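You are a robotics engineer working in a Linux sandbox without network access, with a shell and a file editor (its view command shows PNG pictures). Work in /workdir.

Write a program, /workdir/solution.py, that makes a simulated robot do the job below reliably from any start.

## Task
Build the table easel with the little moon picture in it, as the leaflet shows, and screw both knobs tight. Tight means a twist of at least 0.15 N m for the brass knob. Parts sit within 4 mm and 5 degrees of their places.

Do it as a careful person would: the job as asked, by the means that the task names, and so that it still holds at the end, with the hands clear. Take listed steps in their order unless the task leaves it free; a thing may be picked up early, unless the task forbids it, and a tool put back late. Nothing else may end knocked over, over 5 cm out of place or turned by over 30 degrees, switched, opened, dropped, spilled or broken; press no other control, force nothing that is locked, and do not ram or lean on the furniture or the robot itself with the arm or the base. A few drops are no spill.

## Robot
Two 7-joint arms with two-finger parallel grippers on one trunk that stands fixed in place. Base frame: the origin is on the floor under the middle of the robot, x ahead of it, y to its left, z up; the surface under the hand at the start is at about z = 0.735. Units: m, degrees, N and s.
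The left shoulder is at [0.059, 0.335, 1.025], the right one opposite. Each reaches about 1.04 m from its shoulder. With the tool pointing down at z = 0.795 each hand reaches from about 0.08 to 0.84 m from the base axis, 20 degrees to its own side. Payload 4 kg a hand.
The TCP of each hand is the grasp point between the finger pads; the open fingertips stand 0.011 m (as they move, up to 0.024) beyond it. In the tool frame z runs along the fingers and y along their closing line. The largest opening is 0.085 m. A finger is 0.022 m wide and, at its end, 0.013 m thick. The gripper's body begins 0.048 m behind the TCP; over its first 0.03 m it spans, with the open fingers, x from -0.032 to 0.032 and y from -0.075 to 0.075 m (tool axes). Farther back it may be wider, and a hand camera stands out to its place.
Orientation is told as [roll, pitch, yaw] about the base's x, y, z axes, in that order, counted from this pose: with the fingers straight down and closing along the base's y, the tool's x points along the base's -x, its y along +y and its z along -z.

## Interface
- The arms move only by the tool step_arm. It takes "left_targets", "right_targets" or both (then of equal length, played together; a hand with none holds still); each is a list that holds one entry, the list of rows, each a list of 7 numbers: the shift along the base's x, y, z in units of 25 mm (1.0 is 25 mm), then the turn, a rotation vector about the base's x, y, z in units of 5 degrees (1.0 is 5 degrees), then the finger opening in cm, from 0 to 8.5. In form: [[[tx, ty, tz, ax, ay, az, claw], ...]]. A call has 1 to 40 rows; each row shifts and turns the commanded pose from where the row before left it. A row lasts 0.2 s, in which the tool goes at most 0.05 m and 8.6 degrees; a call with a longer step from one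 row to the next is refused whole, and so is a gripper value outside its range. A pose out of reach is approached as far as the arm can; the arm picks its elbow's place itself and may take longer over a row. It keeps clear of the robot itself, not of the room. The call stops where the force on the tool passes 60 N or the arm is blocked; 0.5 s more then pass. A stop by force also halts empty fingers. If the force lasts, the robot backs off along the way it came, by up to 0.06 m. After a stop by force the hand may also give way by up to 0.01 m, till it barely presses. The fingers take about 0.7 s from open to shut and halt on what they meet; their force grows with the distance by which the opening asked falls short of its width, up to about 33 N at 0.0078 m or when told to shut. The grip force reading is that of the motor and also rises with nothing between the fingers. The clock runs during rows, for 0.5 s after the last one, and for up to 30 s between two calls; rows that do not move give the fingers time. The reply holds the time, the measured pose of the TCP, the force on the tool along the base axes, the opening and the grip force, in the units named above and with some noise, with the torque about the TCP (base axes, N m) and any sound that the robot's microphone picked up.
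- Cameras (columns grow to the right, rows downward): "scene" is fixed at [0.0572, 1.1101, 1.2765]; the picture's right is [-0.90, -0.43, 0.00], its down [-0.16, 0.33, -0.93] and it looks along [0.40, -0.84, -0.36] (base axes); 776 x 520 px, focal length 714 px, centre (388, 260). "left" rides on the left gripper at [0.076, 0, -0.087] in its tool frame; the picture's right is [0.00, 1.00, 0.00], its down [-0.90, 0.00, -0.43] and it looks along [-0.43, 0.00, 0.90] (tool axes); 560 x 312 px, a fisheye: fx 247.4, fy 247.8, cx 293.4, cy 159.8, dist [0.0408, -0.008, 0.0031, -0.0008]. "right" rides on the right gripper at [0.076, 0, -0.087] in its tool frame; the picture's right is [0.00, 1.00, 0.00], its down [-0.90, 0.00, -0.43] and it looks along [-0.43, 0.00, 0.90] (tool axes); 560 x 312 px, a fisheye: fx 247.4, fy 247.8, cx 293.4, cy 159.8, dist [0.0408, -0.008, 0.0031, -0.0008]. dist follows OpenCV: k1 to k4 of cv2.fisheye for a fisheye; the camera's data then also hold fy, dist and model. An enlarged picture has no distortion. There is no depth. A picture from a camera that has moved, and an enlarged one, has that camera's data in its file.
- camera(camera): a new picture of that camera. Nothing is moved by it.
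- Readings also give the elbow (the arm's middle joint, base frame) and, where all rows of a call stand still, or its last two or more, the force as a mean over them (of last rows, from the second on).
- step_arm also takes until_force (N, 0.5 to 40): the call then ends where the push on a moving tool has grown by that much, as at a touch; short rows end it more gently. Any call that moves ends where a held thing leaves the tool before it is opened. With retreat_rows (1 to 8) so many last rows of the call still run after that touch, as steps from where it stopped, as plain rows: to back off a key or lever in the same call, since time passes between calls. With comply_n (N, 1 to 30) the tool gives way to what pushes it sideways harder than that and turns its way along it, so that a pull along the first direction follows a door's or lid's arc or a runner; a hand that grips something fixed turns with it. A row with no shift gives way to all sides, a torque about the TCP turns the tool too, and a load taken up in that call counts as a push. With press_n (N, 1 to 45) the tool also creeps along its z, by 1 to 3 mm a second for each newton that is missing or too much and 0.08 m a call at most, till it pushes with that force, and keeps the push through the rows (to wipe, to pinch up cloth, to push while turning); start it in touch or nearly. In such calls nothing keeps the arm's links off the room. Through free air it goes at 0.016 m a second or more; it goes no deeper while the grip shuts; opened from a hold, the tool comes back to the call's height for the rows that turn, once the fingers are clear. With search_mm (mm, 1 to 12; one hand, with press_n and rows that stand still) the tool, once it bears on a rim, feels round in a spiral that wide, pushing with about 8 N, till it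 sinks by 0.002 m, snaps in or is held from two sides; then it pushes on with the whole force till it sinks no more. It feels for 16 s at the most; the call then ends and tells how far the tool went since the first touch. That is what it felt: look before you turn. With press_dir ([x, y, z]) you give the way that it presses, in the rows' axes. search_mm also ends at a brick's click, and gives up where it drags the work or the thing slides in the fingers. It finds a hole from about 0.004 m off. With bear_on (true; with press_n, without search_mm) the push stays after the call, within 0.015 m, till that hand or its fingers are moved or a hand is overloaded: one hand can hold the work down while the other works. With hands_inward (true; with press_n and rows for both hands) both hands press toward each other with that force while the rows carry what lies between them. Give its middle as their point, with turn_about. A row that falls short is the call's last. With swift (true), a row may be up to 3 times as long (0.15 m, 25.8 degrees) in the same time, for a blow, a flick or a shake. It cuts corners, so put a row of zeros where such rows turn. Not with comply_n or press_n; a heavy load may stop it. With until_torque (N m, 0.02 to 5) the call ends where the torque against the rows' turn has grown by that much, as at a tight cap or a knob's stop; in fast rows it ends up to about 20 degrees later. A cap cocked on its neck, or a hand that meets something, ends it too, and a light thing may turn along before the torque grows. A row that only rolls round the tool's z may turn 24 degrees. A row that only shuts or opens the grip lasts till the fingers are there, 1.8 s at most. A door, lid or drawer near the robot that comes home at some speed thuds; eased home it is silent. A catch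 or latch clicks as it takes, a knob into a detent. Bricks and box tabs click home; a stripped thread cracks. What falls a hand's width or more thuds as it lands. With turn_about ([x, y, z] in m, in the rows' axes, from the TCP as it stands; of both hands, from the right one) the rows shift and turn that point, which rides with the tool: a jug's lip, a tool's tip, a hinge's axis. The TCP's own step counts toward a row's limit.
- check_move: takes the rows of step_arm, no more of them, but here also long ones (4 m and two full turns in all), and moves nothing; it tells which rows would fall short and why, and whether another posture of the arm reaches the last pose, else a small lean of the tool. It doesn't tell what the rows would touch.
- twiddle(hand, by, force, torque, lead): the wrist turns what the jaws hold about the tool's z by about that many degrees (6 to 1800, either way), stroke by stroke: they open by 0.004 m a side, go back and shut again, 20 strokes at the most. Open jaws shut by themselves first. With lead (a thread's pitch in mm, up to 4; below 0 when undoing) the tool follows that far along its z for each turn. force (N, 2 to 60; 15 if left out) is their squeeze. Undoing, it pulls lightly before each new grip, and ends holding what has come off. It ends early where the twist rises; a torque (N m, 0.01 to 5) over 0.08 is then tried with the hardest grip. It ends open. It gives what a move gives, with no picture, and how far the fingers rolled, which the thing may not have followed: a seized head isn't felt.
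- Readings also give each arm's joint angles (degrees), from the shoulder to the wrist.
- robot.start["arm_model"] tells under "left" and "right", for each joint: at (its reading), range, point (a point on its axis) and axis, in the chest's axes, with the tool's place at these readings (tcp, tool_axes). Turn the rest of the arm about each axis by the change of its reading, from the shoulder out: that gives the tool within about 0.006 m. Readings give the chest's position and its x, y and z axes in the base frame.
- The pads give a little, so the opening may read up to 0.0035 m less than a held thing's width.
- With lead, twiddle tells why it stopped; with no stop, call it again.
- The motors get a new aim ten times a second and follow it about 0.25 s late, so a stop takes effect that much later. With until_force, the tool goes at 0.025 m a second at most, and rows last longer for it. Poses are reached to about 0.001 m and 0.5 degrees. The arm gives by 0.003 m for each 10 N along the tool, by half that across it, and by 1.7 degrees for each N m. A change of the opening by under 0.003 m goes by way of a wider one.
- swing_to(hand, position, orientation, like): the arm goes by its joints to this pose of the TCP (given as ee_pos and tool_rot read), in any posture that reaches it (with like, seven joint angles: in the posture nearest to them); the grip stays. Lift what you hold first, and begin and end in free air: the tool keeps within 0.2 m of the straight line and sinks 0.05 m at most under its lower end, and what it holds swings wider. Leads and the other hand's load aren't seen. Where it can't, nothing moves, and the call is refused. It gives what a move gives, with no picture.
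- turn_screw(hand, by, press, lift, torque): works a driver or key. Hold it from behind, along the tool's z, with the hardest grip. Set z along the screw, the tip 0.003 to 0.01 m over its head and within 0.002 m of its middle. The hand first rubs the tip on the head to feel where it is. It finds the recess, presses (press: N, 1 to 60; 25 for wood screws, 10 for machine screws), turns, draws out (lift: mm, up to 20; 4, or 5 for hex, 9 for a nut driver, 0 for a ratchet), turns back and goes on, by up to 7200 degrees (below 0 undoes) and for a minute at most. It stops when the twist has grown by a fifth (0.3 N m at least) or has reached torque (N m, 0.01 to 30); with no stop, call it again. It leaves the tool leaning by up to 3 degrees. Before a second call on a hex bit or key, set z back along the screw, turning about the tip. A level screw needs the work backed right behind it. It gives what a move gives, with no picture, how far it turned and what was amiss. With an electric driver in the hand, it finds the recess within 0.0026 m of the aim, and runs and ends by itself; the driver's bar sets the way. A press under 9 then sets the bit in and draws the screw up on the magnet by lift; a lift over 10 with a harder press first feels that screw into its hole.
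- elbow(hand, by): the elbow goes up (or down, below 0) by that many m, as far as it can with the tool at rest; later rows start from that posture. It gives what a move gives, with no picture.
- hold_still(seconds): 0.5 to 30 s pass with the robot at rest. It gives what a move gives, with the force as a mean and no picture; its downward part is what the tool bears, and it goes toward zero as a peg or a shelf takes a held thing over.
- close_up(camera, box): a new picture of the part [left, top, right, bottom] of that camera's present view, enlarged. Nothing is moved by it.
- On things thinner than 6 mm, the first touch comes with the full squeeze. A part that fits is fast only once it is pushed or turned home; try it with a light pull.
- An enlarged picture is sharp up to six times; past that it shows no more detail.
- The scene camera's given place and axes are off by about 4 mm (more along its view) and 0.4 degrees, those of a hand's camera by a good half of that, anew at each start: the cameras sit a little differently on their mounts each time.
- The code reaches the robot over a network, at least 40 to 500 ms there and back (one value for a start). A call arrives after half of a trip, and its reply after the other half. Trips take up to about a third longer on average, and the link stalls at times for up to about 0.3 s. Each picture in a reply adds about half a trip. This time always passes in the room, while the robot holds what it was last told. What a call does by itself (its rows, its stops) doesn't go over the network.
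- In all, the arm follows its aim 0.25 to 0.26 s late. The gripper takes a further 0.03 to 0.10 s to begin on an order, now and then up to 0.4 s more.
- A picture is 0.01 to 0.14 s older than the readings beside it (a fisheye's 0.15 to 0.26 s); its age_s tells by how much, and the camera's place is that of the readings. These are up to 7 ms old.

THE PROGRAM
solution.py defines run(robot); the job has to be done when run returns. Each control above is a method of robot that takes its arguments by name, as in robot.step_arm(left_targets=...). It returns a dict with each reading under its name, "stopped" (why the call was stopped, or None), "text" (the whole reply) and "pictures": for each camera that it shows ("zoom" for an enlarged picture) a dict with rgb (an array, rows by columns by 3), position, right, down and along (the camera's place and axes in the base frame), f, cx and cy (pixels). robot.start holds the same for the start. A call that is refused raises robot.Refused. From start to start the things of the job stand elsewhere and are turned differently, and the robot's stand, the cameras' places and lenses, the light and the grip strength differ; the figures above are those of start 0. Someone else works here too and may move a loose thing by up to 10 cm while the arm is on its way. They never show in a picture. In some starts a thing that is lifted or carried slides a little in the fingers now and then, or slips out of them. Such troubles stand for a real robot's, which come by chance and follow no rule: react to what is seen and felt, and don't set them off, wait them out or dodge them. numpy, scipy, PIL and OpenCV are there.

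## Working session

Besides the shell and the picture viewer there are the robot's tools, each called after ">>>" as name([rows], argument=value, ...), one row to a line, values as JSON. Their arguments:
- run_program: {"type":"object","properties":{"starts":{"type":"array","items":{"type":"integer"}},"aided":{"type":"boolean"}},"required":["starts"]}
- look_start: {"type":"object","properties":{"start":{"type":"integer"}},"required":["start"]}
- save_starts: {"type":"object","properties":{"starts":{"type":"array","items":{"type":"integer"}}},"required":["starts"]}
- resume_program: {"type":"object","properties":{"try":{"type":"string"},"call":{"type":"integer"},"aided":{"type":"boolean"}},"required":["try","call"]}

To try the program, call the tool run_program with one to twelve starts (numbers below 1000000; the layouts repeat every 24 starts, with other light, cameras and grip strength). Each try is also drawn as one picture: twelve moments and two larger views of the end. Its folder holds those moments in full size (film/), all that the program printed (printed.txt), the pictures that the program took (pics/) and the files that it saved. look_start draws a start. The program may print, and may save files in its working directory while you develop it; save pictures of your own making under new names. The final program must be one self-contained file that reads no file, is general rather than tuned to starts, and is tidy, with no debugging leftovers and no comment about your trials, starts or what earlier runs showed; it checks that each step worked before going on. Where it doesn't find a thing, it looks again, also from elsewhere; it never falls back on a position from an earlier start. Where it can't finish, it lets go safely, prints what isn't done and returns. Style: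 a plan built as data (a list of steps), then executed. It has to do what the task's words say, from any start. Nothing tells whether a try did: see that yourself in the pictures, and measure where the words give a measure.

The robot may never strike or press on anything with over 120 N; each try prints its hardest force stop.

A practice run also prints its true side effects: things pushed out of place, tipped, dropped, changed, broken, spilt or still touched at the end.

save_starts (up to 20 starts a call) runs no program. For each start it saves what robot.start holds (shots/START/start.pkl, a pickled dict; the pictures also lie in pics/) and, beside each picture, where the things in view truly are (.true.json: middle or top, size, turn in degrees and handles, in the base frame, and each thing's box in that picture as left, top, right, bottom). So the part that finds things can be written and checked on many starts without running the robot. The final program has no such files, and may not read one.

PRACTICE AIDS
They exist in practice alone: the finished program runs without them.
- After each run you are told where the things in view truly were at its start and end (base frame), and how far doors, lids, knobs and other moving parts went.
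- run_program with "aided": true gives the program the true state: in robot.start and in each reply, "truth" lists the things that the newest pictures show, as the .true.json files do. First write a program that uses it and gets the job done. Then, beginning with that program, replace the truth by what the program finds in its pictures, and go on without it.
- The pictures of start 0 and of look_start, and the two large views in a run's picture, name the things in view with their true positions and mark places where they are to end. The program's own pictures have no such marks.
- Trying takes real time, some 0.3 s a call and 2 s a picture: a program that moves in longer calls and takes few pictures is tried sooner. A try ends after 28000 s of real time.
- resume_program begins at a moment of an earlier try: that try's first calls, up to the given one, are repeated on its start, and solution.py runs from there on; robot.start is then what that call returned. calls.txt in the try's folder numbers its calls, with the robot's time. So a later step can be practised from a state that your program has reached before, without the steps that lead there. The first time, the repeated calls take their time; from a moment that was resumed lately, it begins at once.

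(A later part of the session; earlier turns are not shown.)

```bash
cd /workdir && head -5 runs/021_start11/printed.txt | cut -c1-200; dev/tr.sh 021_start11 0 999 200 | head -24
```

```text
experiment
(-0.006, -11.4, np.float64(139.2), [536.3, -53.0, 942.8], np.float64(29.0))
(-0.002, -9.7, np.float64(134.2), [535.8, -53.0, 942.6], np.float64(33.4)) None [('top bar', [0.55, -0.003, 0.909], 88.0), ('knob', [0.538, -0.052, 0.926], 44.0)]
(-0.016, -10.1, np.float64(129.2), [535.4, -53.2, 942.7], np.float64(37.6)) None [('top bar', [0.55, -0.003, 0.909], 88.0), ('knob', [0.538, -0.053, 0.926], 39.0)]
(-0.069, -9.4, np.float64(124.2), [535.1, -53.3, 942.6], np.float64(42.0)) None [('top bar', [0.55, -0.003, 0.91], 87.0), ('knob', [0.538, -0.053, 0.926], 34.0)]
210 t608.4 hold_still {seconds: 0.5}    <_run_module_as_main/_run_code/<module>/exp>
211 t610.9 L n8 p[534.6 -52.2 942.6] r[-6.0 8.7 138.8] F[-0.4 1.0 0.2] T[0.03 0.0 -0.02] w38.3   <exp/_EXP>
212 t611.9 L n1 p[534.6 -52.4 942.8] r[-6.0 8.7 138.8] F[-0.3 -1.3 -0.1] T[0.02 0.0 0.0] w26.1   <exp/_EXP/set_claw>
213 t614.1 {press_n: 10}  L n8 p[536.3 -53.0 942.8] r[-5.9 9.0 138.7] F[-1.5 0.1 11.3] T[-0.03 0.02 0.0] w26.1   <exp/_EXP>
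214 t615.7 {press_n: 10}  L n5 p[535.8 -53.0 942.6] r[-6.8 8.6 133.7] F[-2.7 -1.0 9.4] T[-0.05 0.08 -0.01] w26.1   <exp/_EXP>
216 t617.5 {press_n: 10}  L n5 p[535.4 -53.2 942.7] r[-7.6 7.8 128.7] F[-2.1 -0.8 9.9] T[-0.03 0.02 0.01] w26.1   <exp/_EXP>
218 t619.3 {press_n: 10}  L n5 p[535.1 -53.3 942.6] r[-8.3 7.2 123.7] F[-1.9 -1.0 9.2] T[-0.05 0.01 0.06] w26.1   <exp/_EXP>
220 t621.0 {press_n: 10}  L n5 p[535.4 -53.5 942.6] r[-8.8 6.6 118.9] F[-1.9 -1.2 8.5] T[-0.04 0.05 0.03] w26.1   <exp/_EXP>
222 t622.8 {press_n: 10}  L n5 p[535.3 -53.7 942.5] r[-9.4 5.8 113.9] F[-3.0 -0.9 9.9] T[-0.06 0.05 0.13] w26.1   <exp/_EXP>
224 t624.6 {press_n: 10}  L n5 p[535.7 -53.6 942.0] r[-9.8 4.8 109.0] F[-2.6 -1.5 9.5] T[-0.08 0.03 0.12] w26.1   <exp/_EXP>
226 t626.4 {press_n: 10}  L n5 p[535.7 -53.5 941.3] r[-10.4 4.0 103.8] F[-2.4 -1.4 8.7] T[-0.04 0.08 0.05] w25.4   <exp/_EXP>
228 t628.1 {press_n: 10}  L n5 p[535.7 -53.3 940.9] r[-10.5 3.1 99.1] F[-2.9 -0.7 9.0] T[0.0 0.13 0.03] w25.4   <exp/_EXP>
230 t629.9 {press_n: 10}  L n5 p[535.6 -53.4 940.8] r[-10.7 2.0 94.3] F[-2.9 -0.8 9.9] T[-0.07 0.15 0.03] w25.4   <exp/_EXP>
232 t631.7 {press_n: 10}  L n5 p[535.6 -53.4 940.7] r[-10.7 1.0 89.4] F[-2.7 -1.3 9.8] T[0.0 0.12 0.1] w25.4   <exp/_EXP>
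234 t633.5 {press_n: 10}  L n5 p[535.7 -53.5 940.7] r[-10.7 0.0 84.4] F[-2.6 -0.5 9.5] T[-0.05 0.26 0.09] w25.4   <exp/_EXP>
236 t635.3 {press_n: 10}  L n5 p[535.2 -53.4 940.6] r[-10.8 -0.8 79.5] F[-3.6 -1.0 8.4] T[0.02 0.31 0.11] w25.4   <exp/_EXP>
238 t637.1 {press_n: 10}  L n5 p[535.2 -53.5 940.5] r[-10.7 -1.9 74.6] F[-3.7 -1.1 8.4] T[0.07 0.3 0.14] w25.4   <exp/_EXP>
240 t638.9 {press_n: 10}  L n5 p[535.2 -53.6 940.5] r[-10.5 -2.7 70.0] F[-3.1 -1.3 9.6] T[0.04 0.25 0.25] w25.4   <exp/_EXP>
242 t640.7 hold_still {seconds: 1}    <_run_code/<module>/exp/_EXP>
243 t642.1 L n1 p[535.2 -53.3 940.5] r[-10.4 -2.6 70.2] F[0.5 -0.4 0.1] T[0.0 0.0 -0.01] w40.3   <exp/_EXP/set_claw>
END t 642.1 calls 243 cpu 1.35994201
```

```bash
cd /workdir && python3 - <<'E'
p='src/60_steps.py'; s=open(p).read()
a=s.index("def screw_on("); b=s.index("FITTINGS = (")
s=s[:a]+'''def screw_on(work, move, tool_over, entry):
    """Set the held knob on its stud and run it down the thread."""
    arm = move.arm
    work.park(work.other(arm))
    if work.feel(arm, tool_over(0), 3, pace=0.0007) > entry - 0.002:
        work.drive(arm, [arm.aim], rest=2, press_n=8, search_mm=3)
    work.gripped.pop(arm)
    for _ in range(4):
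        reply = work.order(arm, 'twiddle', hand=arm.name, by=1080, force=20, torque=0.08, lead=1.0)
        print(reply['text'].split('chest axes')[1][50:], reply.keys())
        if reply['stopped']:
            break
    arm.claw = arm.width
    tighten(work, arm, (tool_over(0.003) - arm.pose)[:3, 3] @ arm.pose[:3, 2])


def tighten(work, arm, lower):
    """Turn a knob till its twist is enough, pressing on it so that the easel cannot turn along."""
    start = arm.pose @ shift(z=lower) @ spin(Z, -np.clip(arm.joints[6], -60, 60) - 60)
    for _ in range(6):
        work.set_claw(arm, 0.036)
        work.drive(arm, glide(arm.aim, start))
        work.set_claw(arm, 0.0)
        work.drive(arm, [arm.aim], rest=5, press_n=8)
        gripped = arm.pose
        work.drive(arm, [arm.aim @ spin(Z, 3 * k) for k in range(1, 31)], rest=0, press_n=8, until_torque=0.3)
        twist, slid = -arm.torque @ arm.pose[:3, 2], (inverse(gripped) @ arm.pose)[2, 3]
        print(twist, slid, angle_between(gripped, arm.pose))
    arm.claw = 0.0


'''+s[b:]
open(p,'w').write(s)
E
./build.sh dev "_RESUME=('/workdir/runs/017_start11',209)" "_LAST=9" "def _FIX(w):
    for p, f in ((w.one(PICTURE), PICTURES), (w.one(BAR), BARS), *[(m, MASTS) for m in w.all(MAST)]): p.local = SEAT @ f.settling @ p.place"
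```

```text
(no output)
```

>>> resume_program(try="017_start11", call=209, aided=true)

```text
start 11: the program ran to its end; ended at 678 s after 61 calls; force stops 0; side effects: none; picture: runs/022_start11/film.png
truly, at the start (base frame, m): easel base middle [0.549, -0.004, 0.761], turned 88.0 degrees; easel mast middle [0.573, 0.15, 0.742], turned -87.0 degrees; easel mast middle [0.603, 0.188, 0.742], turned -92.0 degrees; easel ledge middle [0.578, -0.129, 0.744], turned -4.0 degrees; easel top bar middle [0.517, -0.276, 0.744], turned -86.0 degrees; little moon picture middle [0.748, 0.28, 0.798], turned -69.0 degrees; brass knob middle [0.647, 0.237, 0.744], turned 35.0 degrees; brass knob middle [0.668, 0.096, 0.744], turned -11.0 degrees; leaflet middle [0.777, -0.15, 0.868], turned -90.0 degrees; sealed gold glitter bottle middle [0.53, 0.46, 0.793], turned -90.0 degrees
truly, at the end (base frame, m): easel base middle [0.561, -0.004, 0.761], turned 78.0 degrees; easel mast middle [0.556, -0.055, 0.839], turned 167.0 degrees; easel mast middle [0.576, 0.043, 0.839], turned 168.0 degrees; easel ledge middle [0.582, -0.009, 0.795], turned 78.0 degrees; easel top bar middle [0.56, -0.004, 0.909], turned 79.0 degrees; little moon picture middle [0.579, -0.006, 0.853], turned 78.0 degrees; brass knob middle [0.541, -0.051, 0.926], turned -1.0 degrees; brass knob middle [0.668, 0.096, 0.744], turned -11.0 degrees; leaflet middle [0.777, -0.15, 0.868], turned -90.0 degrees; round mirror bezel middle [0.37, -0.585, 0.742], turned 90.0 degrees
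screw the first knob tight
0]]
fingers rolled: 950.0
strokes: 6 dict_keys(['stopped', 'text', 'clock', 'left_ee_pos', 'left_tool_rot', 'left_ft_force', 'left_mean force', 'left_wrist_torque', 'left_gripper_width', 'left_grip_force', 'left_joint angles', 'left_elbow', 'right_ee_pos', 'right_tool_rot', 'right_ft_force', 'right_mean force', 'right_wrist_torque', 'right_gripper_width', 'right_grip_force', 'right_joint angles', 'right_elbow', 'chest position', 'chest axes', 'fingers rolled', 'strokes', 'truth', 'pictures'])
0]]
fingers rolled: 890.0
strokes: 6 dict_keys(['stopped', 'text', 'clock', 'left_ee_pos', 'left_tool_rot', 'left_ft_force', 'left_mean force', 'left_wrist_torque', 'left_gripper_width', 'left_grip_force', 'left_joint angles', 'left_elbow', 'right_ee_pos', 'right_tool_rot', 'right_ft_force', 'right_mean force', 'right_wrist_torque', 'right_gripper_width', 'right_grip_force', 'right_joint angles', 'right_elbow', 'chest position', 'chest axes', 'fingers rolled', 'strokes', 'truth', 'pictures'])
0]]
fingers rolled: 330.0
strokes: 4
stopped: the twist at the wrist rose to the torque asked for dict_keys(['stopped', 'text', 'clock', 'left_ee_pos', 'left_tool_rot', 'left_ft_force', 'left_mean force', 'left_wrist_torque', 'left_gripper_width', 'left_grip_force', 'left_joint angles', 'left_elbow', 'right_ee_pos', 'right_tool_rot', 'right_ft_force', 'right_mean force', 'right_wrist_torque', 'right_gripper_width', 'right_grip_force', 'right_joint angles', 'right_elbow', 'chest position', 'chest axes', 'fingers rolled', 'strokes', 'truth', 'pictures'])
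0.12522446092406717 0.001093439961191267 20.268525908327657
0.11289978629685837 0.002267067640111975 22.996490560774507
0.09752057049943515 0.002260345386517759 24.867525576208177
0.10722970706186173 0.0026983243307455718 26.365709505119
0.08017563986332446 0.002288257192994636 26.887285272823377
0.15764937240646035 0.0023325157903925087 27.363308589396755
the knob is not plain to see in its place
```

```bash
cd /workdir; dev/tr.sh 022_start11 233 290 300 | head -50
```

```text
233 t433.8 {until_force: 4}  L n2 p[532.3 -53.4 956.4] r[0.0 11.0 179.0] F[0.4 0.0 -0.7] T[-0.01 -0.01 -0.05] w26.1   <insert/feel>
234 t438.1 R n18 p[497.6 -332.2 1068.3] r[-8.9 19.8 177.8] F[-0.1 0.0 -0.1] T[0.02 0.01 -0.02] w85.1   <go/tr>
235 t441.5 {until_force: 3}  L n19 p[532.5 -53.1 949.1] r[0.0 11.0 179.0] F[0.0 -0.1 -0.4] T[0.02 -0.01 0.01] w26.1 STOP[row 14 (left hand): touch]  <screw_on/feel>
236 t505.1 twiddle {hand: left by: 1080 force: 20 torque: 0.08 lead: 1.0}  L n0 p[534.1 -54.2 947.6] r[7.6 -6.7 -51.0] F[0.2 0.6 -0.2] T[-0.03 -0.01 -0.05] w39.9  [fingers rolled: 950.0 strokes: 6] <insert/screw_on>
237 t577.1 twiddle {hand: left by: 1080 force: 20 torque: 0.08 lead: 1.0}  L n0 p[535.9 -51.9 945.8] r[6.3 -7.7 -40.7] F[-0.3 0.3 0.4] T[0.01 0.0 0.02] w39.5  [fingers rolled: 890.0 strokes: 6] <insert/screw_on>
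238 t618.2 twiddle {hand: left by: 1080 force: 20 torque: 0.08 lead: 1.0}  L n0 p[535.3 -51.5 944.5] r[-5.6 -8.1 37.1] F[-0.9 0.4 0.7] T[0.01 0.0 -0.03] w38.4 STOP[the twist at the wrist rose to the torque asked for] [fingers rolled: 330.0 strokes: 4] <insert/screw_on>
239 t622.2 L n17 p[535.4 -51.4 946.8] r[-4.2 8.7 156.3] F[-0.7 0.3 -0.5] T[0.01 0.03 0.0] w38.4   <screw_on/tighten>
240 t623.4 L n1 p[535.4 -51.2 946.7] r[-4.2 8.7 156.3] F[0.2 1.3 -0.3] T[0.0 0.0 0.0] w25.3   <tighten/set_claw>
241 t625.2 {press_n: 8}  L n6 p[536.1 -52.1 946.8] r[-4.2 9.1 156.4] F[-2.7 1.1 8.4] T[0.07 0.02 0.05] w25.3   <screw_on/tighten>
242 t629.1 {press_n: 8 until_torque: 0.3}  L n30 p[536.7 -51.0 945.8] r[-7.2 7.3 136.0] F[0.5 1.0 0.0] T[-0.04 -0.01 0.12] w25.3 STOP[row 8 (left hand): the torque grew by the amount asked]  <screw_on/tighten>
243 t630.1 L n1 p[536.7 -51.1 945.7] r[-7.2 7.3 135.5] F[-0.7 0.2 0.4] T[0.01 -0.02 -0.03] w36.7   <tighten/set_claw>
244 t631.5 L n4 p[534.5 -52.3 946.5] r[-4.3 8.9 156.1] F[-0.9 0.4 -1.5] T[-0.02 0.0 -0.01] w36.7   <screw_on/tighten>
245 t632.8 L n1 p[534.7 -52.1 946.8] r[-4.4 9.0 156.1] F[0.4 0.6 0.4] T[0.02 -0.01 0.03] w25.8   <tighten/set_claw>
246 t634.6 {press_n: 8}  L n6 p[536.1 -53.1 947.0] r[-4.5 9.2 156.2] F[-1.7 2.1 7.8] T[0.14 -0.03 0.08] w25.8   <screw_on/tighten>
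247 t637.8 {press_n: 8 until_torque: 0.3}  L n30 p[537.2 -52.4 944.9] r[-7.6 6.8 133.1] F[0.0 0.9 -0.2] T[0.03 -0.02 0.12] w25.5 STOP[row 9 (left hand): the torque grew by the amount asked]  <screw_on/tighten>
248 t638.9 L n1 p[537.1 -52.5 944.8] r[-7.6 6.8 133.1] F[-0.4 -0.5 -0.2] T[0.0 -0.03 0.01] w36.3   <tighten/set_claw>
249 t640.2 L n4 p[534.7 -52.2 946.3] r[-4.2 8.9 156.2] F[0.5 0.2 0.3] T[0.02 -0.02 -0.02] w36.3   <screw_on/tighten>
250 t641.3 L n1 p[534.9 -52.1 946.7] r[-4.2 8.9 156.2] F[0.4 0.6 0.3] T[0.01 -0.01 -0.01] w26.1   <tighten/set_claw>
251 t643.1 {press_n: 8}  L n6 p[535.9 -52.5 946.6] r[-4.1 9.2 156.2] F[-1.6 0.4 8.5] T[0.02 0.03 0.01] w26.1   <screw_on/tighten>
252 t646.4 {press_n: 8 until_torque: 0.3}  L n30 p[537.0 -52.1 944.5] r[-7.8 6.8 131.2] F[0.1 0.1 -0.1] T[-0.05 -0.01 0.09] w25.7 STOP[row 10 (left hand): the torque grew by the amount asked]  <screw_on/tighten>
253 t647.4 L n1 p[537.0 -52.2 944.4] r[-7.9 6.8 130.7] F[0.4 -0.2 -0.2] T[-0.02 0.02 -0.01] w36.2   <tighten/set_claw>
254 t649.0 L n5 p[535.1 -52.5 946.8] r[-4.1 8.7 156.0] F[-0.3 -0.1 -0.2] T[0.02 0.0 0.02] w36.2   <screw_on/tighten>
255 t650.3 L n1 p[535.1 -52.4 946.8] r[-4.1 8.7 156.0] F[-0.1 -0.8 0.0] T[-0.01 0.0 0.05] w26.0   <tighten/set_claw>
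256 t652.1 {press_n: 8}  L n6 p[536.1 -52.6 946.9] r[-4.0 8.9 155.9] F[-1.0 1.5 8.9] T[0.01 0.06 -0.02] w26.0   <screw_on/tighten>
257 t655.6 {press_n: 8 until_torque: 0.3}  L n30 p[536.9 -52.0 944.3] r[-7.9 6.5 129.4] F[0.7 0.0 0.9] T[-0.05 0.09 0.1] w25.5 STOP[row 10 (left hand): the torque grew by the amount asked]  <screw_on/tighten>
258 t657.1 L n1 p[536.9 -52.0 944.4] r[-7.9 6.5 129.4] F[-0.6 0.4 -0.1] T[0.0 -0.01 -0.01] w36.3   <tighten/set_claw>
259 t658.8 L n5 p[534.8 -51.8 946.8] r[-4.1 8.9 156.4] F[-0.4 -0.5 -0.3] T[0.02 0.02 -0.02] w36.3   <screw_on/tighten>
260 t660.0 L n1 p[534.7 -51.8 947.0] r[-4.1 8.9 156.4] F[0.9 0.2 0.7] T[-0.02 -0.02 0.04] w26.0   <tighten/set_claw>
261 t661.8 {press_n: 8}  L n6 p[536.0 -52.2 947.1] r[-4.0 9.3 156.4] F[-1.8 0.6 8.3] T[0.0 0.04 0.02] w26.0   <screw_on/tighten>
262 t665.4 {press_n: 8 until_torque: 0.3}  L n30 p[536.7 -51.4 944.9] r[-8.3 6.5 129.4] F[-0.7 1.2 0.1] T[-0.01 0.06 0.08] w25.5 STOP[row 10 (left hand): the torque grew by the amount asked]  <screw_on/tighten>
263 t666.4 L n1 p[536.6 -51.5 944.8] r[-8.3 6.5 128.9] F[-1.0 -0.6 1.3] T[0.0 -0.04 0.0] w36.5   <tighten/set_claw>
264 t668.1 L n5 p[534.8 -52.1 946.7] r[-4.1 8.9 156.2] F[-0.3 -0.1 -0.4] T[-0.02 -0.02 0.02] w36.5   <screw_on/tighten>
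265 t669.1 L n1 p[534.8 -51.9 946.8] r[-4.1 9.0 156.2] F[0.1 0.5 0.1] T[-0.04 0.02 0.04] w25.9   <tighten/set_claw>
266 t670.9 {press_n: 8}  L n6 p[536.2 -52.4 946.7] r[-3.9 9.3 156.2] F[-1.7 1.2 9.0] T[0.03 0.03 -0.03] w25.3   <screw_on/tighten>
267 t674.6 {press_n: 8 until_torque: 0.3}  L n30 p[536.6 -51.7 944.4] r[-8.1 6.6 128.7] F[0.0 0.1 -0.5] T[-0.11 0.06 0.14] w25.3 STOP[row 10 (left hand): the torque grew by the amount asked]  <screw_on/tighten>
268 t675.6 L n1 p[536.6 -51.7 944.4] r[-8.1 6.6 128.7] F[0.8 0.2 0.6] T[0.0 -0.01 0.01] w43.4   <release/set_claw>
269 t677.4 L n6 p[526.0 -51.8 1004.0] r[-8.1 6.6 128.7] F[-0.1 0.1 0.8] T[0.05 -0.01 -0.01] w43.4   <insert/release>
   refit knob False (540.1 -53.2 917.0 | 0.0 -10.7 -0.7) moved (0.0 0.0 0.0 | 0.0 0.0 0.0) [0.12]
      base (565.9 -3.5 734.8 | -0.0 -0.0 89.3)  
      picture (577.7 -3.6 798.8 | -10.7 -0.0 89.3) placed 
      picture holder (747.2 279.3 735.0 | 0.0 -0.0 -68.0)  
      ledge (565.9 -3.5 784.3 | -10.0 -0.0 89.3) placed 
      top bar (543.2 -3.2 899.1 | -10.7 -0.0 89.3) placed 
      mast (571.5 -53.6 749.9 | -10.7 -0.0 89.3) placed 
      mast (572.8 46.4 749.9 | -10.7 -0.0 89.3) placed 
      knob (667.9 95.6 735.0 | -0.0 0.0 119.9)  
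      knob (540.1 -53.2 917.0 | 0.0 -10.7 -0.7) placed 
END t 677.4 calls 270 cpu 4.72850248
```

```bash
cd /workdir && python3 - <<'E'
p='src/60_steps.py'; s=open(p).read()
a=s.index("def screw_on("); b=s.index("FITTINGS = (")
s=s[:a]+'''def roll(work, arm, angle, pace=22, rest=0, **options):
    """Turn the hand about its own axis."""
    angles = np.linspace(0, angle, 2 + int(abs(angle) / pace))[1:]
    return work.drive(arm, [arm.aim @ spin(Z, a) for a in angles], rest, **options)


def wind_back(work, arm):
    roll(work, arm, -(arm.joints[6] + 100) / 0.86)


def regrip(work, arm, lower):
    """Let go of the knob, turn the hand back and grip again, so much lower."""
    work.gripped.pop(arm, None)
    work.set_claw(arm, 0.036)
    wind_back(work, arm)
    arm.claw = 0.0
    work.drive(arm, [arm.aim @ shift(z=lower)], rest=2)
    if arm.width < 0.02:
        raise Trouble('the knob is not on its stud')


def screw_on(work, move, tool_over, entry):
    """Set the held knob on its stud and run it down the thread."""
    arm = move.arm
    work.park(work.other(arm))
    wind_back(work, arm)
    work.settle(arm, tool_over(entry + 0.003))
    if work.feel(arm, tool_over(0), 3, pace=0.0007) > entry - 0.002:
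        work.drive(arm, [arm.aim], rest=2, press_n=8, search_mm=3)
    seated = tool_over(0)
    work.drive(arm, [arm.aim @ shift(z=0.7 * MM)])
    for count in range(14):
        stopped = roll(work, arm, 240, 22 if count < 7 else 8, until_torque=0.1)
        print(count, stopped, -arm.torque @ arm.pose[:3, 2], arm.force, (inverse(arm.pose) @ seated)[:3, 3] * 1e3, arm.joints)
        if stopped:
            break
        regrip(work, arm, (inverse(arm.aim) @ seated)[2, 3] - 0.0035)
    tighten(work, arm, seated)


def tighten(work, arm, seated):
    """Turn a knob till its twist is enough, pressing on it so that the easel cannot turn along."""
    for _ in range(6):
        regrip(work, arm, (inverse(arm.aim) @ seated)[2, 3] - 0.0035)
        work.drive(arm, [arm.aim], rest=5, press_n=10)
        twist = 0.0
        while (inverse(arm.pose) @ seated)[2, 3] > 0 and arm.joints[6] < 60:
            roll(work, arm, 8 if twist < 0.12 else 4, 4, rest=1, press_n=10)
            before, twist = twist, -arm.torque @ arm.pose[:3, 2]
            print(round(twist, 2), end=' ')
            if twist > 0.28 and before > 0.2:
                return
        print('regrip')
    raise Trouble('the knob does not come tight')


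'''+s[b:]
open(p,'w').write(s)
E
./build.sh dev "_RESUME=('/workdir/runs/017_start11',209)" "def _FIX(w):
    for p, f in ((w.one(PICTURE), PICTURES), (w.one(BAR), BARS), *[(m, MASTS) for m in w.all(MAST)]): p.local = SEAT @ f.settling @ p.place"
```

```text
(no output)
```

>>> resume_program(try="017_start11", call=209, aided=true)

```text
start 11: the program ran to its end; ended at 591 s after 97 calls; force stops 0; side effects: easel knob0 is still touched; picture: runs/023_start11/film.png
truly, at the start (base frame, m): easel base middle [0.549, -0.004, 0.761], turned 88.0 degrees; easel mast middle [0.573, 0.15, 0.742], turned -87.0 degrees; easel mast middle [0.603, 0.188, 0.742], turned -92.0 degrees; easel ledge middle [0.578, -0.129, 0.744], turned -4.0 degrees; easel top bar middle [0.517, -0.276, 0.744], turned -86.0 degrees; little moon picture middle [0.748, 0.28, 0.798], turned -69.0 degrees; brass knob middle [0.647, 0.237, 0.744], turned 35.0 degrees; brass knob middle [0.668, 0.096, 0.744], turned -11.0 degrees; leaflet middle [0.777, -0.15, 0.868], turned -90.0 degrees; sealed gold glitter bottle middle [0.53, 0.46, 0.793], turned -90.0 degrees
truly, at the end (base frame, m): easel base middle [0.55, -0.002, 0.761], turned 87.0 degrees; easel mast middle [0.553, -0.052, 0.839], turned 176.0 degrees; easel mast middle [0.558, 0.048, 0.839], turned 177.0 degrees; easel ledge middle [0.572, -0.003, 0.795], turned 87.0 degrees; easel top bar middle [0.549, -0.001, 0.909], turned 88.0 degrees; little moon picture middle [0.568, -0.003, 0.853], turned 87.0 degrees; brass knob middle [0.537, -0.051, 0.926], turned 80.0 degrees; brass knob middle [0.668, 0.096, 0.744], turned -11.0 degrees; leaflet middle [0.777, -0.15, 0.868], turned -90.0 degrees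; round mirror bezel middle [0.37, -0.585, 0.742], turned 90.0 degrees; picture holder middle [0.748, 0.28, 0.75], turned -69.0 degrees
screw the first knob tight
0 None 0.026607521536682003 [0.7 0.6 0.7] [-0.329 -0.841  6.485] [ 16.4  52.  -60.4  67.8  53.8  79.1 100. ]
1 None -0.0040923118006093795 [-0.5  0.2  2.7] [ 0.277 -0.575  4.729] [ 17.   50.8 -57.7  68.4  51.9  77.1 108.5]
2 None 0.015242635941883485 [ 0.4 -0.2 -0.1] [-1.266  0.345  1.556] [ 17.6  50.7 -56.4  68.5  51.3  76.6 106.5]
3 None 0.027112829444567974 [ 0.1 -1.3  0.1] [-0.383 -0.22   3.425] [ 18.6  49.3 -52.9  68.2  48.2  75.3 107.8]
4 None -0.023126967187585962 [-1.   0.3  0.4] [-0.929 -0.462  3.638] [ 18.6  49.1 -52.8  68.4  48.   75.  106.1]
5 None 0.03998944236203399 [ 0.8 -0.7 -0.5] [-0.165 -0.489  4.411] [ 17.6  50.  -55.5  68.5  50.2  76.1 105.7]
6 None 0.06292869133772934 [-0.3 -0.8 -0.2] [-1.171 -0.143  3.484] [ 18.8  48.5 -51.8  69.1  47.4  74.  107.4]
7 None 0.0187281919670499 [-0.1 -0.7 -0.3] [-0.61   0.167  2.853] [ 51.8  39.5  17.9  70.5  -5.6  62.5 139.4]
8 None 0.04400724510241221 [-0.3  1.5 -0.9] [-1.269 -0.743  3.222] [ 60.4  41.7  35.1  70.9 -18.4  64.4 110. ]
9 stopped in row 5 (left hand): the torque grew by the amount asked; the commanded pose is now the measured one -0.07575173670004408 [-0.3  1.1  0.2] [0.149 0.707 3.795] [ 75.3  58.2  81.2  71.5 -56.5  81.6 -84.4]
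0.19 0.19 0.2 0.08 0.12 0.26 0.27 regrip
regrip
regrip
regrip
regrip
regrip
the knob does not come tight mount:1571/insert:1463/screw_on:1523/tighten:1539
```

```bash
cd /workdir; cat runs/023_start11/printed.txt | sed 's/(left hand): the torque grew by the amount asked.*got//' | cut -c1-220; dev/tr.sh 023_start11 233 250 200 | head -50
```

```text
screw the first knob tight
0 None 0.026607521536682003 [0.7 0.6 0.7] [-0.329 -0.841  6.485] [ 16.4  52.  -60.4  67.8  53.8  79.1 100. ]
1 None -0.0040923118006093795 [-0.5  0.2  2.7] [ 0.277 -0.575  4.729] [ 17.   50.8 -57.7  68.4  51.9  77.1 108.5]
2 None 0.015242635941883485 [ 0.4 -0.2 -0.1] [-1.266  0.345  1.556] [ 17.6  50.7 -56.4  68.5  51.3  76.6 106.5]
3 None 0.027112829444567974 [ 0.1 -1.3  0.1] [-0.383 -0.22   3.425] [ 18.6  49.3 -52.9  68.2  48.2  75.3 107.8]
4 None -0.023126967187585962 [-1.   0.3  0.4] [-0.929 -0.462  3.638] [ 18.6  49.1 -52.8  68.4  48.   75.  106.1]
5 None 0.03998944236203399 [ 0.8 -0.7 -0.5] [-0.165 -0.489  4.411] [ 17.6  50.  -55.5  68.5  50.2  76.1 105.7]
6 None 0.06292869133772934 [-0.3 -0.8 -0.2] [-1.171 -0.143  3.484] [ 18.8  48.5 -51.8  69.1  47.4  74.  107.4]
7 None 0.0187281919670499 [-0.1 -0.7 -0.3] [-0.61   0.167  2.853] [ 51.8  39.5  17.9  70.5  -5.6  62.5 139.4]
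8 None 0.04400724510241221 [-0.3  1.5 -0.9] [-1.269 -0.743  3.222] [ 60.4  41.7  35.1  70.9 -18.4  64.4 110. ]
9 stopped in row 5 (left hand): the torque grew by the amount asked; the commanded pose is now the measured one -0.07575173670004408 [-0.3  1.1  0.2] [0.149 0.707 3.795] [ 75.3  58.2  81.2  71.5 -56.5  81.6 -84.4]
0.19 0.19 0.2 0.08 0.12 0.26 0.27 regrip
regrip
regrip
regrip
regrip
regrip
the knob does not come tight mount:1571/insert:1463/screw_on:1523/tighten:1539
233 t433.0 {until_force: 4}  L n2 p[533.9 -53.3 955.3] r[0.0 10.5 179.1] F[0.1 0.5 -0.2] T[0.02 0.01 0.0] w25.9   <insert/feel>
234 t437.3 R n18 p[497.8 -330.5 1067.9] r[-8.8 19.8 177.8] F[-0.4 -0.3 0.2] T[0.05 -0.01 0.0] w85.1   <go/tr>
235 t438.8 L n4 p[533.1 -53.3 954.6] r[10.1 4.2 -112.1] F[0.0 0.2 -0.8] T[-0.04 0.02 0.0] w25.9   <wind_back/roll>
236 t439.8 L n2 p[532.5 -52.1 954.9] r[10.0 4.2 -112.3] F[-0.2 -0.5 -0.7] T[-0.01 -0.03 -0.01] w25.9   <screw_on/settle>
237 t443.2 {until_force: 3}  L n19 p[532.8 -52.8 948.1] r[10.1 4.2 -112.3] F[-0.3 -0.4 -0.2] T[-0.01 -0.02 -0.01] w25.9 STOP[row 14 (left hand): touch]  <screw_on/feel>
238 t444.2 L n2 p[532.8 -52.9 948.0] r[10.1 4.2 -112.3] F[-0.4 0.9 2.5] T[0.0 0.03 0.0] w25.9   <insert/screw_on>
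239 t448.2 {until_torque: 0.1}  L n11 p[532.9 -52.2 948.5] r[-1.7 -10.5 7.9] F[0.7 0.6 0.7] T[-0.09 0.04 0.01] w25.9   <screw_on/roll>
240 t449.2 L n1 p[532.8 -52.5 948.6] r[-1.5 -10.7 7.8] F[0.0 0.1 -0.1] T[0.01 -0.02 0.01] w36.2   <regrip/set_claw>
241 t453.2 L n11 p[532.6 -52.9 948.6] r[9.7 5.3 -119.5] F[-0.1 -0.3 -0.1] T[0.02 0.02 -0.03] w36.2   <wind_back/roll>
242 t454.4 L n3 p[533.2 -52.4 947.6] r[9.7 5.3 -119.7] F[-0.8 -0.3 2.8] T[0.01 0.07 -0.02] w25.7   <screw_on/regrip>
243 t458.4 {until_torque: 0.1}  L n11 p[533.9 -52.4 946.9] r[-0.5 -11.0 -0.1] F[-0.5 0.2 2.7] T[-0.03 0.0 -0.01] w25.0   <screw_on/roll>
244 t459.4 L n1 p[533.9 -52.1 945.2] r[-0.1 -11.2 -0.1] F[0.4 -0.9 0.0] T[-0.02 0.0 -0.05] w36.2   <regrip/set_claw>
245 t463.4 L n12 p[533.1 -53.2 944.4] r[10.0 4.7 -117.5] F[0.1 0.4 -0.5] T[0.01 0.0 -0.03] w36.2   <wind_back/roll>
246 t464.9 L n3 p[533.3 -52.8 944.1] r[9.9 4.8 -117.6] F[1.4 -0.1 0.3] T[0.02 0.01 0.0] w25.2   <screw_on/regrip>
247 t469.7 {until_torque: 0.1}  L n11 p[533.0 -53.4 943.5] r[-0.6 -11.0 2.0] F[0.4 -0.2 -0.1] T[-0.03 -0.08 0.01] w25.2   <screw_on/roll>
248 t470.7 L n1 p[533.2 -53.3 943.7] r[-0.6 -10.9 2.0] F[-0.4 -0.5 -0.2] T[0.0 -0.03 0.01] w36.3   <regrip/set_claw>
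249 t474.7 L n11 p[532.8 -53.9 943.9] r[9.9 4.9 -116.9] F[0.7 0.0 0.3] T[0.04 0.0 -0.01] w36.3   <wind_back/roll>
250 t475.9 L n3 p[532.8 -52.8 944.7] r[9.9 4.7 -117.2] F[-0.1 -1.1 1.1] T[-0.07 0.05 0.0] w25.3   <screw_on/regrip>
```

```bash
cd /workdir && dev/tr.sh 023_start11 267 300 170 | head -36; ls -l --time-style=full-iso runs/023_start11 | awk '{print $7,$9}' | head -12
```

```text
267 t525.5 {until_torque: 0.1}  L n31 p[533.4 -53.2 944.9] r[-1.4 -10.9 4.3] F[-0.1 -0.7 -0.3] T[-0.1 -0.03 0.0] w25.0   <screw_on/roll>
268 t527.0 L n1 p[533.2 -53.2 944.8] r[-1.4 -10.9 4.4] F[-0.3 -0.5 0.5] T[-0.03 0.01 0.02] w36.5   <regrip/set_claw>
269 t532.1 L n13 p[533.4 -52.9 944.8] r[10.8 -2.9 -77.6] F[1.1 0.1 -0.1] T[-0.03 0.04 -0.01] w36.5   <wind_back/roll>
270 t533.8 L n3 p[533.0 -53.3 945.6] r[10.8 -2.9 -77.7] F[0.1 0.7 0.1] T[0.0 0.03 -0.03] w25.4   <screw_on/regrip>
271 t540.6 {until_torque: 0.1}  L n31 p[532.5 -53.3 945.1] r[-7.7 -7.9 42.7] F[-0.3 1.5 -0.9] T[0.13 0.02 0.07] w25.0   <screw_on/roll>
272 t541.6 L n1 p[532.4 -53.2 944.9] r[-7.7 -7.8 42.7] F[-0.1 -0.2 0.2] T[-0.01 -0.01 -0.01] w36.3   <regrip/set_claw>
273 t546.2 L n12 p[532.6 -52.8 945.8] r[10.6 -3.6 -73.6] F[-0.4 0.1 0.3] T[0.02 0.0 0.01] w36.3   <wind_back/roll>
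274 t547.6 L n3 p[532.3 -53.2 946.0] r[10.6 -3.6 -74.0] F[-0.2 0.4 0.1] T[-0.06 0.06 -0.01] w25.6   <screw_on/regrip>
275 t549.2 {until_torque: 0.1}  L n31 p[533.1 -53.0 945.8] r[10.8 1.7 -101.0] F[-0.3 1.1 0.2] T[0.09 0.03 -0.06] w25.1 STOP[row 5 (left hand): the torque grew by the amou
276 t550.2 L n1 p[533.0 -53.1 945.6] r[10.8 1.8 -101.0] F[1.7 -0.2 0.7] T[0.01 0.03 0.0] w36.5   <regrip/set_claw>
277 t551.1 L n1 p[533.5 -52.8 945.8] r[10.6 -1.8 -83.0] F[-0.3 1.3 1.0] T[-0.04 0.06 0.01] w36.5   <wind_back/roll>
278 t552.8 L n3 p[533.2 -53.1 946.1] r[10.7 -1.8 -83.0] F[0.5 -0.6 -0.4] T[-0.03 0.0 0.01] w25.9   <tighten/regrip>
279 t554.6 {press_n: 10}  L n6 p[534.0 -53.5 946.0] r[10.7 -1.9 -83.1] F[-2.7 0.1 9.9] T[0.03 0.08 0.02] w25.9   <screw_on/tighten>
280 t556.0 {press_n: 10}  L n4 p[533.7 -53.5 945.9] r[11.0 -0.6 -90.6] F[-1.8 -0.7 10.0] T[-0.04 0.06 0.19] w25.9   <tighten/roll>
281 t557.2 {press_n: 10}  L n3 p[533.9 -53.9 945.3] r[11.1 0.4 -94.6] F[-2.4 -0.7 9.0] T[-0.01 0.04 0.19] w25.9   <tighten/roll>
282 t558.4 {press_n: 10}  L n3 p[533.8 -53.6 944.7] r[11.0 1.1 -98.6] F[-2.1 -0.4 8.8] T[-0.05 0.04 0.19] w25.9   <tighten/roll>
283 t559.6 {press_n: 10}  L n3 p[533.5 -53.5 944.1] r[10.9 1.9 -102.6] F[-2.1 0.6 8.3] T[-0.02 0.02 0.08] w25.9   <tighten/roll>
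284 t561.0 {press_n: 10}  L n4 p[534.4 -53.4 943.1] r[10.4 3.3 -110.3] F[-3.3 -0.2 10.6] T[-0.03 0.16 0.11] w25.3   <tighten/roll>
285 t562.5 {press_n: 10}  L n4 p[533.9 -53.3 942.3] r[10.1 4.5 -118.0] F[-3.1 1.1 8.9] T[0.01 0.14 0.26] w25.3   <tighten/roll>
286 t563.7 {press_n: 10}  L n3 p[534.0 -53.1 942.1] r[9.9 5.4 -121.7] F[-3.1 0.8 9.0] T[-0.04 0.1 0.27] w25.5   <tighten/roll>
287 t565.1 L n1 p[534.0 -52.9 942.2] r[9.9 5.3 -122.0] F[0.9 0.5 0.3] T[0.0 0.0 -0.03] w36.5   <regrip/set_claw>
288 t566.4 L n2 p[534.4 -55.1 939.2] r[11.0 -2.3 -81.2] F[0.8 -1.4 4.9] T[-0.01 -0.17 -0.04] w36.7   <wind_back/roll>
289 t567.7 L n3 p[533.3 -54.4 940.6] r[11.1 -2.5 -81.2] F[-0.4 -1.2 3.4] T[0.02 -0.03 -0.03] w25.7   <tighten/regrip>
290 t569.5 {press_n: 10}  L n6 p[534.5 -54.5 940.4] r[11.0 -2.6 -81.2] F[-2.1 -0.4 9.6] T[0.01 0.06 -0.02] w25.7   <screw_on/tighten>
291 t570.9 L n1 p[534.3 -54.6 940.4] r[11.0 -2.6 -81.1] F[0.2 -0.3 0.5] T[-0.01 0.0 0.01] w35.6   <regrip/set_claw>
292 t571.7 L n1 p[535.4 -53.4 939.1] r[11.5 -1.9 -84.5] F[0.2 -1.2 6.1] T[0.09 -0.14 0.01] w36.0   <wind_back/roll>
293 t572.9 L n3 p[534.2 -53.7 940.8] r[10.8 -1.8 -84.5] F[-0.5 -0.1 4.2] T[-0.05 0.0 0.02] w25.2   <tighten/regrip>
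294 t574.7 {press_n: 10}  L n6 p[534.2 -53.7 940.7] r[10.9 -1.7 -84.5] F[-1.7 0.0 9.0] T[0.04 0.07 0.0] w25.2   <screw_on/tighten>
295 t576.2 L n1 p[534.2 -53.6 940.7] r[10.8 -1.6 -84.5] F[-0.4 0.1 1.1] T[0.0 0.01 0.02] w36.6   <regrip/set_claw>
296 t577.0 L n1 p[535.1 -53.4 939.0] r[11.2 -1.7 -84.5] F[0.8 0.4 6.6] T[0.09 -0.14 0.02] w36.9   <wind_back/roll>
297 t578.2 L n3 p[533.9 -53.2 940.5] r[10.8 -1.9 -84.6] F[-0.2 -0.2 1.7] T[-0.02 0.1 -0.05] w25.2   <tighten/regrip>
298 t580.0 {press_n: 10}  L n6 p[534.1 -53.2 940.3] r[10.9 -2.0 -84.6] F[-2.5 0.2 10.2] T[0.02 0.14 -0.05] w25.2   <screw_on/tighten>
299 t581.5 L n1 p[534.0 -53.2 940.3] r[10.8 -1.9 -84.6] F[-0.1 -0.8 0.8] T[0.01 0.06 0.01] w36.4   <regrip/set_claw>
300 t582.4 L n1 p[535.1 -53.0 939.0] r[11.2 -2.0 -84.2] F[0.0 -0.7 5.0] T[0.06 -0.17 -0.03] w36.9   <wind_back/roll>
 
00:00:00.000000000 calls.txt
12:55:40.084602478 cp209.pkl
13:05:39.649290446 film
00:00:00.000000000 film.png
12:56:44.925272017 fits.pkl
12:56:44.580321837 pics
13:04:11.679642807 printed.txt
12:55:36.238168192 solution.py
13:04:11.682465378 trace.txt
12:56:44.597272005 truth.pkl
12:56:44.633272007 views.pkl
```

```bash
cd /workdir && python3 - <<'E'
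p='src/30_arms.py'; s=open(p).read()
s=s.replace('''        if aim is None or distance(aim, self.pose) > 3 * MM or angle_between(aim, self.pose) > 1.5:
            self.aim, self.samples = self.pose, 1
        else:
            self.samples = min(self.samples + 1, 4)
            turn = rotation_vector(self.pose @ inverse(aim)) * (angle_between(aim, self.aim) > 0.01)
            self.aim = frame(aim[:3, 3] + (self.pose - aim)[:3, 3] / self.samples,
''','''        load = self.force @ self.pose[:3, :3] * (np.linalg.norm(self.force) > 2.5)
        unloaded = self.pose @ shift(*-GIVE * load)
        if aim is None or distance(aim, unloaded) > 3 * MM or angle_between(aim, unloaded) > 1.5:
            self.aim, self.samples = unloaded, 1
        else:
            self.samples = min(self.samples + 1, 4)
            turn = rotation_vector(unloaded @ inverse(aim)) * (angle_between(aim, self.aim) > 0.01)
            self.aim = frame(aim[:3, 3] + (unloaded - aim)[:3, 3] / self.samples,
''')
s=s.replace("MOST_DROOP, LEAST_DROOP = 28, 12\n","MOST_DROOP, LEAST_DROOP = 28, 12\nGIVE = np.array([0.15, 0.15, 0.3]) * MM\n")
open(p,'w').write(s)
p='src/60_steps.py'; s=open(p).read()
a=s.index("def roll("); b=s.index("FITTINGS = (")
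s=s[:a]+'''def roll(work, arm, angle, pace=23, **options):
    """Turn the hand about its own axis."""
    angles = np.linspace(0, angle, 2 + int(abs(angle) / pace))[1:]
    return work.drive(arm, [arm.aim @ spin(Z, a) for a in angles], rest=0, **options)


def regrip(work, arm, seated, wrist):
    """Let go of the knob, turn the last joint back to an angle and grip again, well above the bar."""
    work.gripped.pop(arm, None)
    work.drive(arm, [arm.pose], rest=0)
    work.set_claw(arm, 0.036)
    if arm.joints[6] > wrist + 20:
        roll(work, arm, wrist - arm.joints[6])
    arm.claw = 0.0
    work.drive(arm, [arm.aim @ shift(z=(inverse(arm.aim) @ seated)[2, 3] - 0.004)], rest=2)
    if arm.width < 0.02:
        raise Trouble('the knob is not on its stud')


def screw_on(work, move, tool_over, entry):
    """Set the held knob on its stud and run it down the thread."""
    arm = move.arm
    work.park(work.other(arm))
    roll(work, arm, -150 - arm.joints[6])
    work.settle(arm, tool_over(entry + 0.003))
    if work.feel(arm, tool_over(0), 3, pace=0.0007) > entry - 0.002:
        work.drive(arm, [arm.aim], rest=2, press_n=8, search_mm=3)
    seated = tool_over(0)
    work.drive(arm, [arm.aim @ shift(z=0.8 * MM)])
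    for count in range(11):
        stopped = roll(work, arm, 300, 23 if count < 6 else 10, until_torque=0.1)
        print(count, stopped, -arm.torque @ arm.pose[:3, 2], arm.force, (inverse(arm.pose) @ seated)[:3, 3] * 1e3, arm.joints)
        if stopped:
            break
        regrip(work, arm, seated, -150)
    tighten(work, arm, seated)


def tighten(work, arm, seated):
    """Turn a knob till its twist is enough, pressing on it so that the easel cannot turn along."""
    for _ in range(6):
        regrip(work, arm, seated, 0)
        work.drive(arm, [arm.aim], rest=5, press_n=10)
        twists = [0.0]
        while (inverse(arm.pose) @ seated)[2, 3] > 0 and arm.joints[6] < 120:
            roll(work, arm, 8 if twists[-1] < 0.12 else 4, press_n=10)
            twists.append(-arm.torque @ arm.pose[:3, 2])
            print(round(twists[-1], 2), end=' ')
            if min(twists[-2:]) > 0.24:
                return
        print('regrip')
    raise Trouble('the knob does not come tight')


'''+s[b:]
open(p,'w').write(s)
p='src/50_handling.py'; s=open(p).read()
s=s.replace('''    work.let_go(arm, carrier)
    work.set_claw(arm, opening)
''','''    work.let_go(arm, carrier)
    work.drive(arm, [arm.pose], rest=0)
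    work.set_claw(arm, opening)
''')
open(p,'w').write(s)
E
./build.sh dev "_RESUME=('/workdir/runs/017_start11',209)" "def _FIX(w):
    for p, f in ((w.one(PICTURE), PICTURES), (w.one(BAR), BARS), *[(m, MASTS) for m in w.all(MAST)]): p.local = SEAT @ f.settling @ p.place"
```

```text
(no output)
```

>>> resume_program(try="017_start11", call=209, aided=true)

```text
start 11: the program ran to its end; ended at 602 s after 102 calls; force stops 0; side effects: none; picture: runs/024_start11/film.png
truly, at the start (base frame, m): easel base middle [0.549, -0.004, 0.761], turned 88.0 degrees; easel mast middle [0.573, 0.15, 0.742], turned -87.0 degrees; easel mast middle [0.603, 0.188, 0.742], turned -92.0 degrees; easel ledge middle [0.578, -0.129, 0.744], turned -4.0 degrees; easel top bar middle [0.517, -0.276, 0.744], turned -86.0 degrees; little moon picture middle [0.748, 0.28, 0.798], turned -69.0 degrees; brass knob middle [0.647, 0.237, 0.744], turned 35.0 degrees; brass knob middle [0.668, 0.096, 0.744], turned -11.0 degrees; leaflet middle [0.777, -0.15, 0.868], turned -90.0 degrees; sealed gold glitter bottle middle [0.53, 0.46, 0.793], turned -90.0 degrees
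truly, at the end (base frame, m): easel base middle [0.55, -0.004, 0.761], turned 87.0 degrees; easel mast middle [0.553, -0.054, 0.839], turned 175.0 degrees; easel mast middle [0.558, 0.046, 0.839], turned 177.0 degrees; easel ledge middle [0.571, -0.005, 0.795], turned 87.0 degrees; easel top bar middle [0.55, -0.004, 0.909], turned 87.0 degrees; little moon picture middle [0.569, -0.005, 0.853], turned 87.0 degrees; brass knob middle [0.537, -0.053, 0.926], turned 119.0 degrees; brass knob middle [0.668, 0.096, 0.744], turned -11.0 degrees; sealed gold glitter bottle middle [0.53, 0.46, 0.793], turned -90.0 degrees; sealed base coat jar middle [0.54, 0.54, 0.772], turned -90.0 degrees; caddy handle middle [0.62, 0.54, 0.791], turned 90.0 degrees; sealed silver metallic bottle middle [0.62, 0.47, 0.786], turned -90.0 degrees; round mirror bezel middle [0.37, -0.585, 0.742], turned 90.0 degrees; wide chip brush middle [0.697, 0.501, 0.751], turned 0.0 degrees; long gold ray middle [0.455, -0.679, 0.742], turned 3.0 degrees; round paint caddy middle [0.635, 0.74, 0.763], turned -90.0 degrees
screw the first knob tight
0 None -0.02353259997160908 [-0.7 -0.9  1.3] [ 0.038 -0.655  5.062] [ 17.4  49.8 -55.5  68.4  49.6  76.  121.9]
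1 None 0.017464301753715647 [-0.5 -0.9  1.2] [-0.542 -0.908  3.443] [ 13.3  56.9 -71.8  68.7  63.   83.8 144.2]
2 None 0.012881891163913608 [-0.8 -0.3 -0.5] [-0.194  0.041  3.798] [ 13.1  57.  -72.2  68.7  63.1  83.8 150.2]
3 None 0.01282189095108902 [ 0.4  0.3 -0.6] [-0.129  0.554  3.648] [ 12.2  60.7 -79.6  68.9  69.4  88.3 147.7]
4 None 0.037625614370131996 [-0.6 -0.6 -0.8] [0.208 0.409 4.902] [ 12.2  60.5 -79.3  68.6  68.9  88.1 150.5]
5 None 0.003929626338011663 [-1.4  0.4  1.9] [0.182 0.591 4.11 ] [ 12.4  58.6 -75.5  68.8  65.4  85.4 151.5]
6 None 0.002990497600241804 [-0.9 -0.1 -0.5] [ 0.598 -0.886  3.982] [ 33.   39.9 -16.2  69.8  17.9  63.6 175.9]
7 stopped in row 9 (left hand): the torque grew by the amount asked; the commanded pose is now the measured one -0.0741297970765197 [ 1.1 -0.2  1.6] [-0.492 -0.556  4.137] [ 69.   47.7  58.3  71.2 -38.6  71.1 -37.3]
0.16 0.21 0.27 0.28 the knob is not plain to see in its place
screw the second knob tight
the base is not in sight mount:1559/review:1348/search_table:1293
```

```bash
cd /workdir; grep -E "refit|TROUBLE" runs/024_start11/trace.txt | cut -c1-200
```

```text
   refit knob True (646.5 236.8 735.0 | 0.0 0.0 2.7) moved (-0.4 0.9 -0.0 | 0.0 0.0 0.1) [0.94]
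   refit knob True (646.0 236.4 735.0 | -0.0 0.0 2.6) moved (-0.6 -0.4 -0.0 | -0.0 0.0 -0.1) [0.92]
   refit base True (565.7 -4.0 734.8 | -0.0 0.0 89.0) moved (-0.0 -0.3 -0.2 | 0.0 0.0 -0.0) [0.51, 0.52, 0.63]
   refit knob True (534.3 -53.8 938.0 | -0.2 -10.6 -1.3) moved (-0.4 -0.3 -0.2 | -0.0 -0.0 0.0) [0.79, 0.9, 0.66]
   refit knob False (539.7 -53.6 916.9 | -0.0 -10.7 -1.0) moved (0.0 0.0 0.0 | 0.0 0.0 0.0) [0.23]
!! TROUBLE the base is not in sight mount/review/search_table
```

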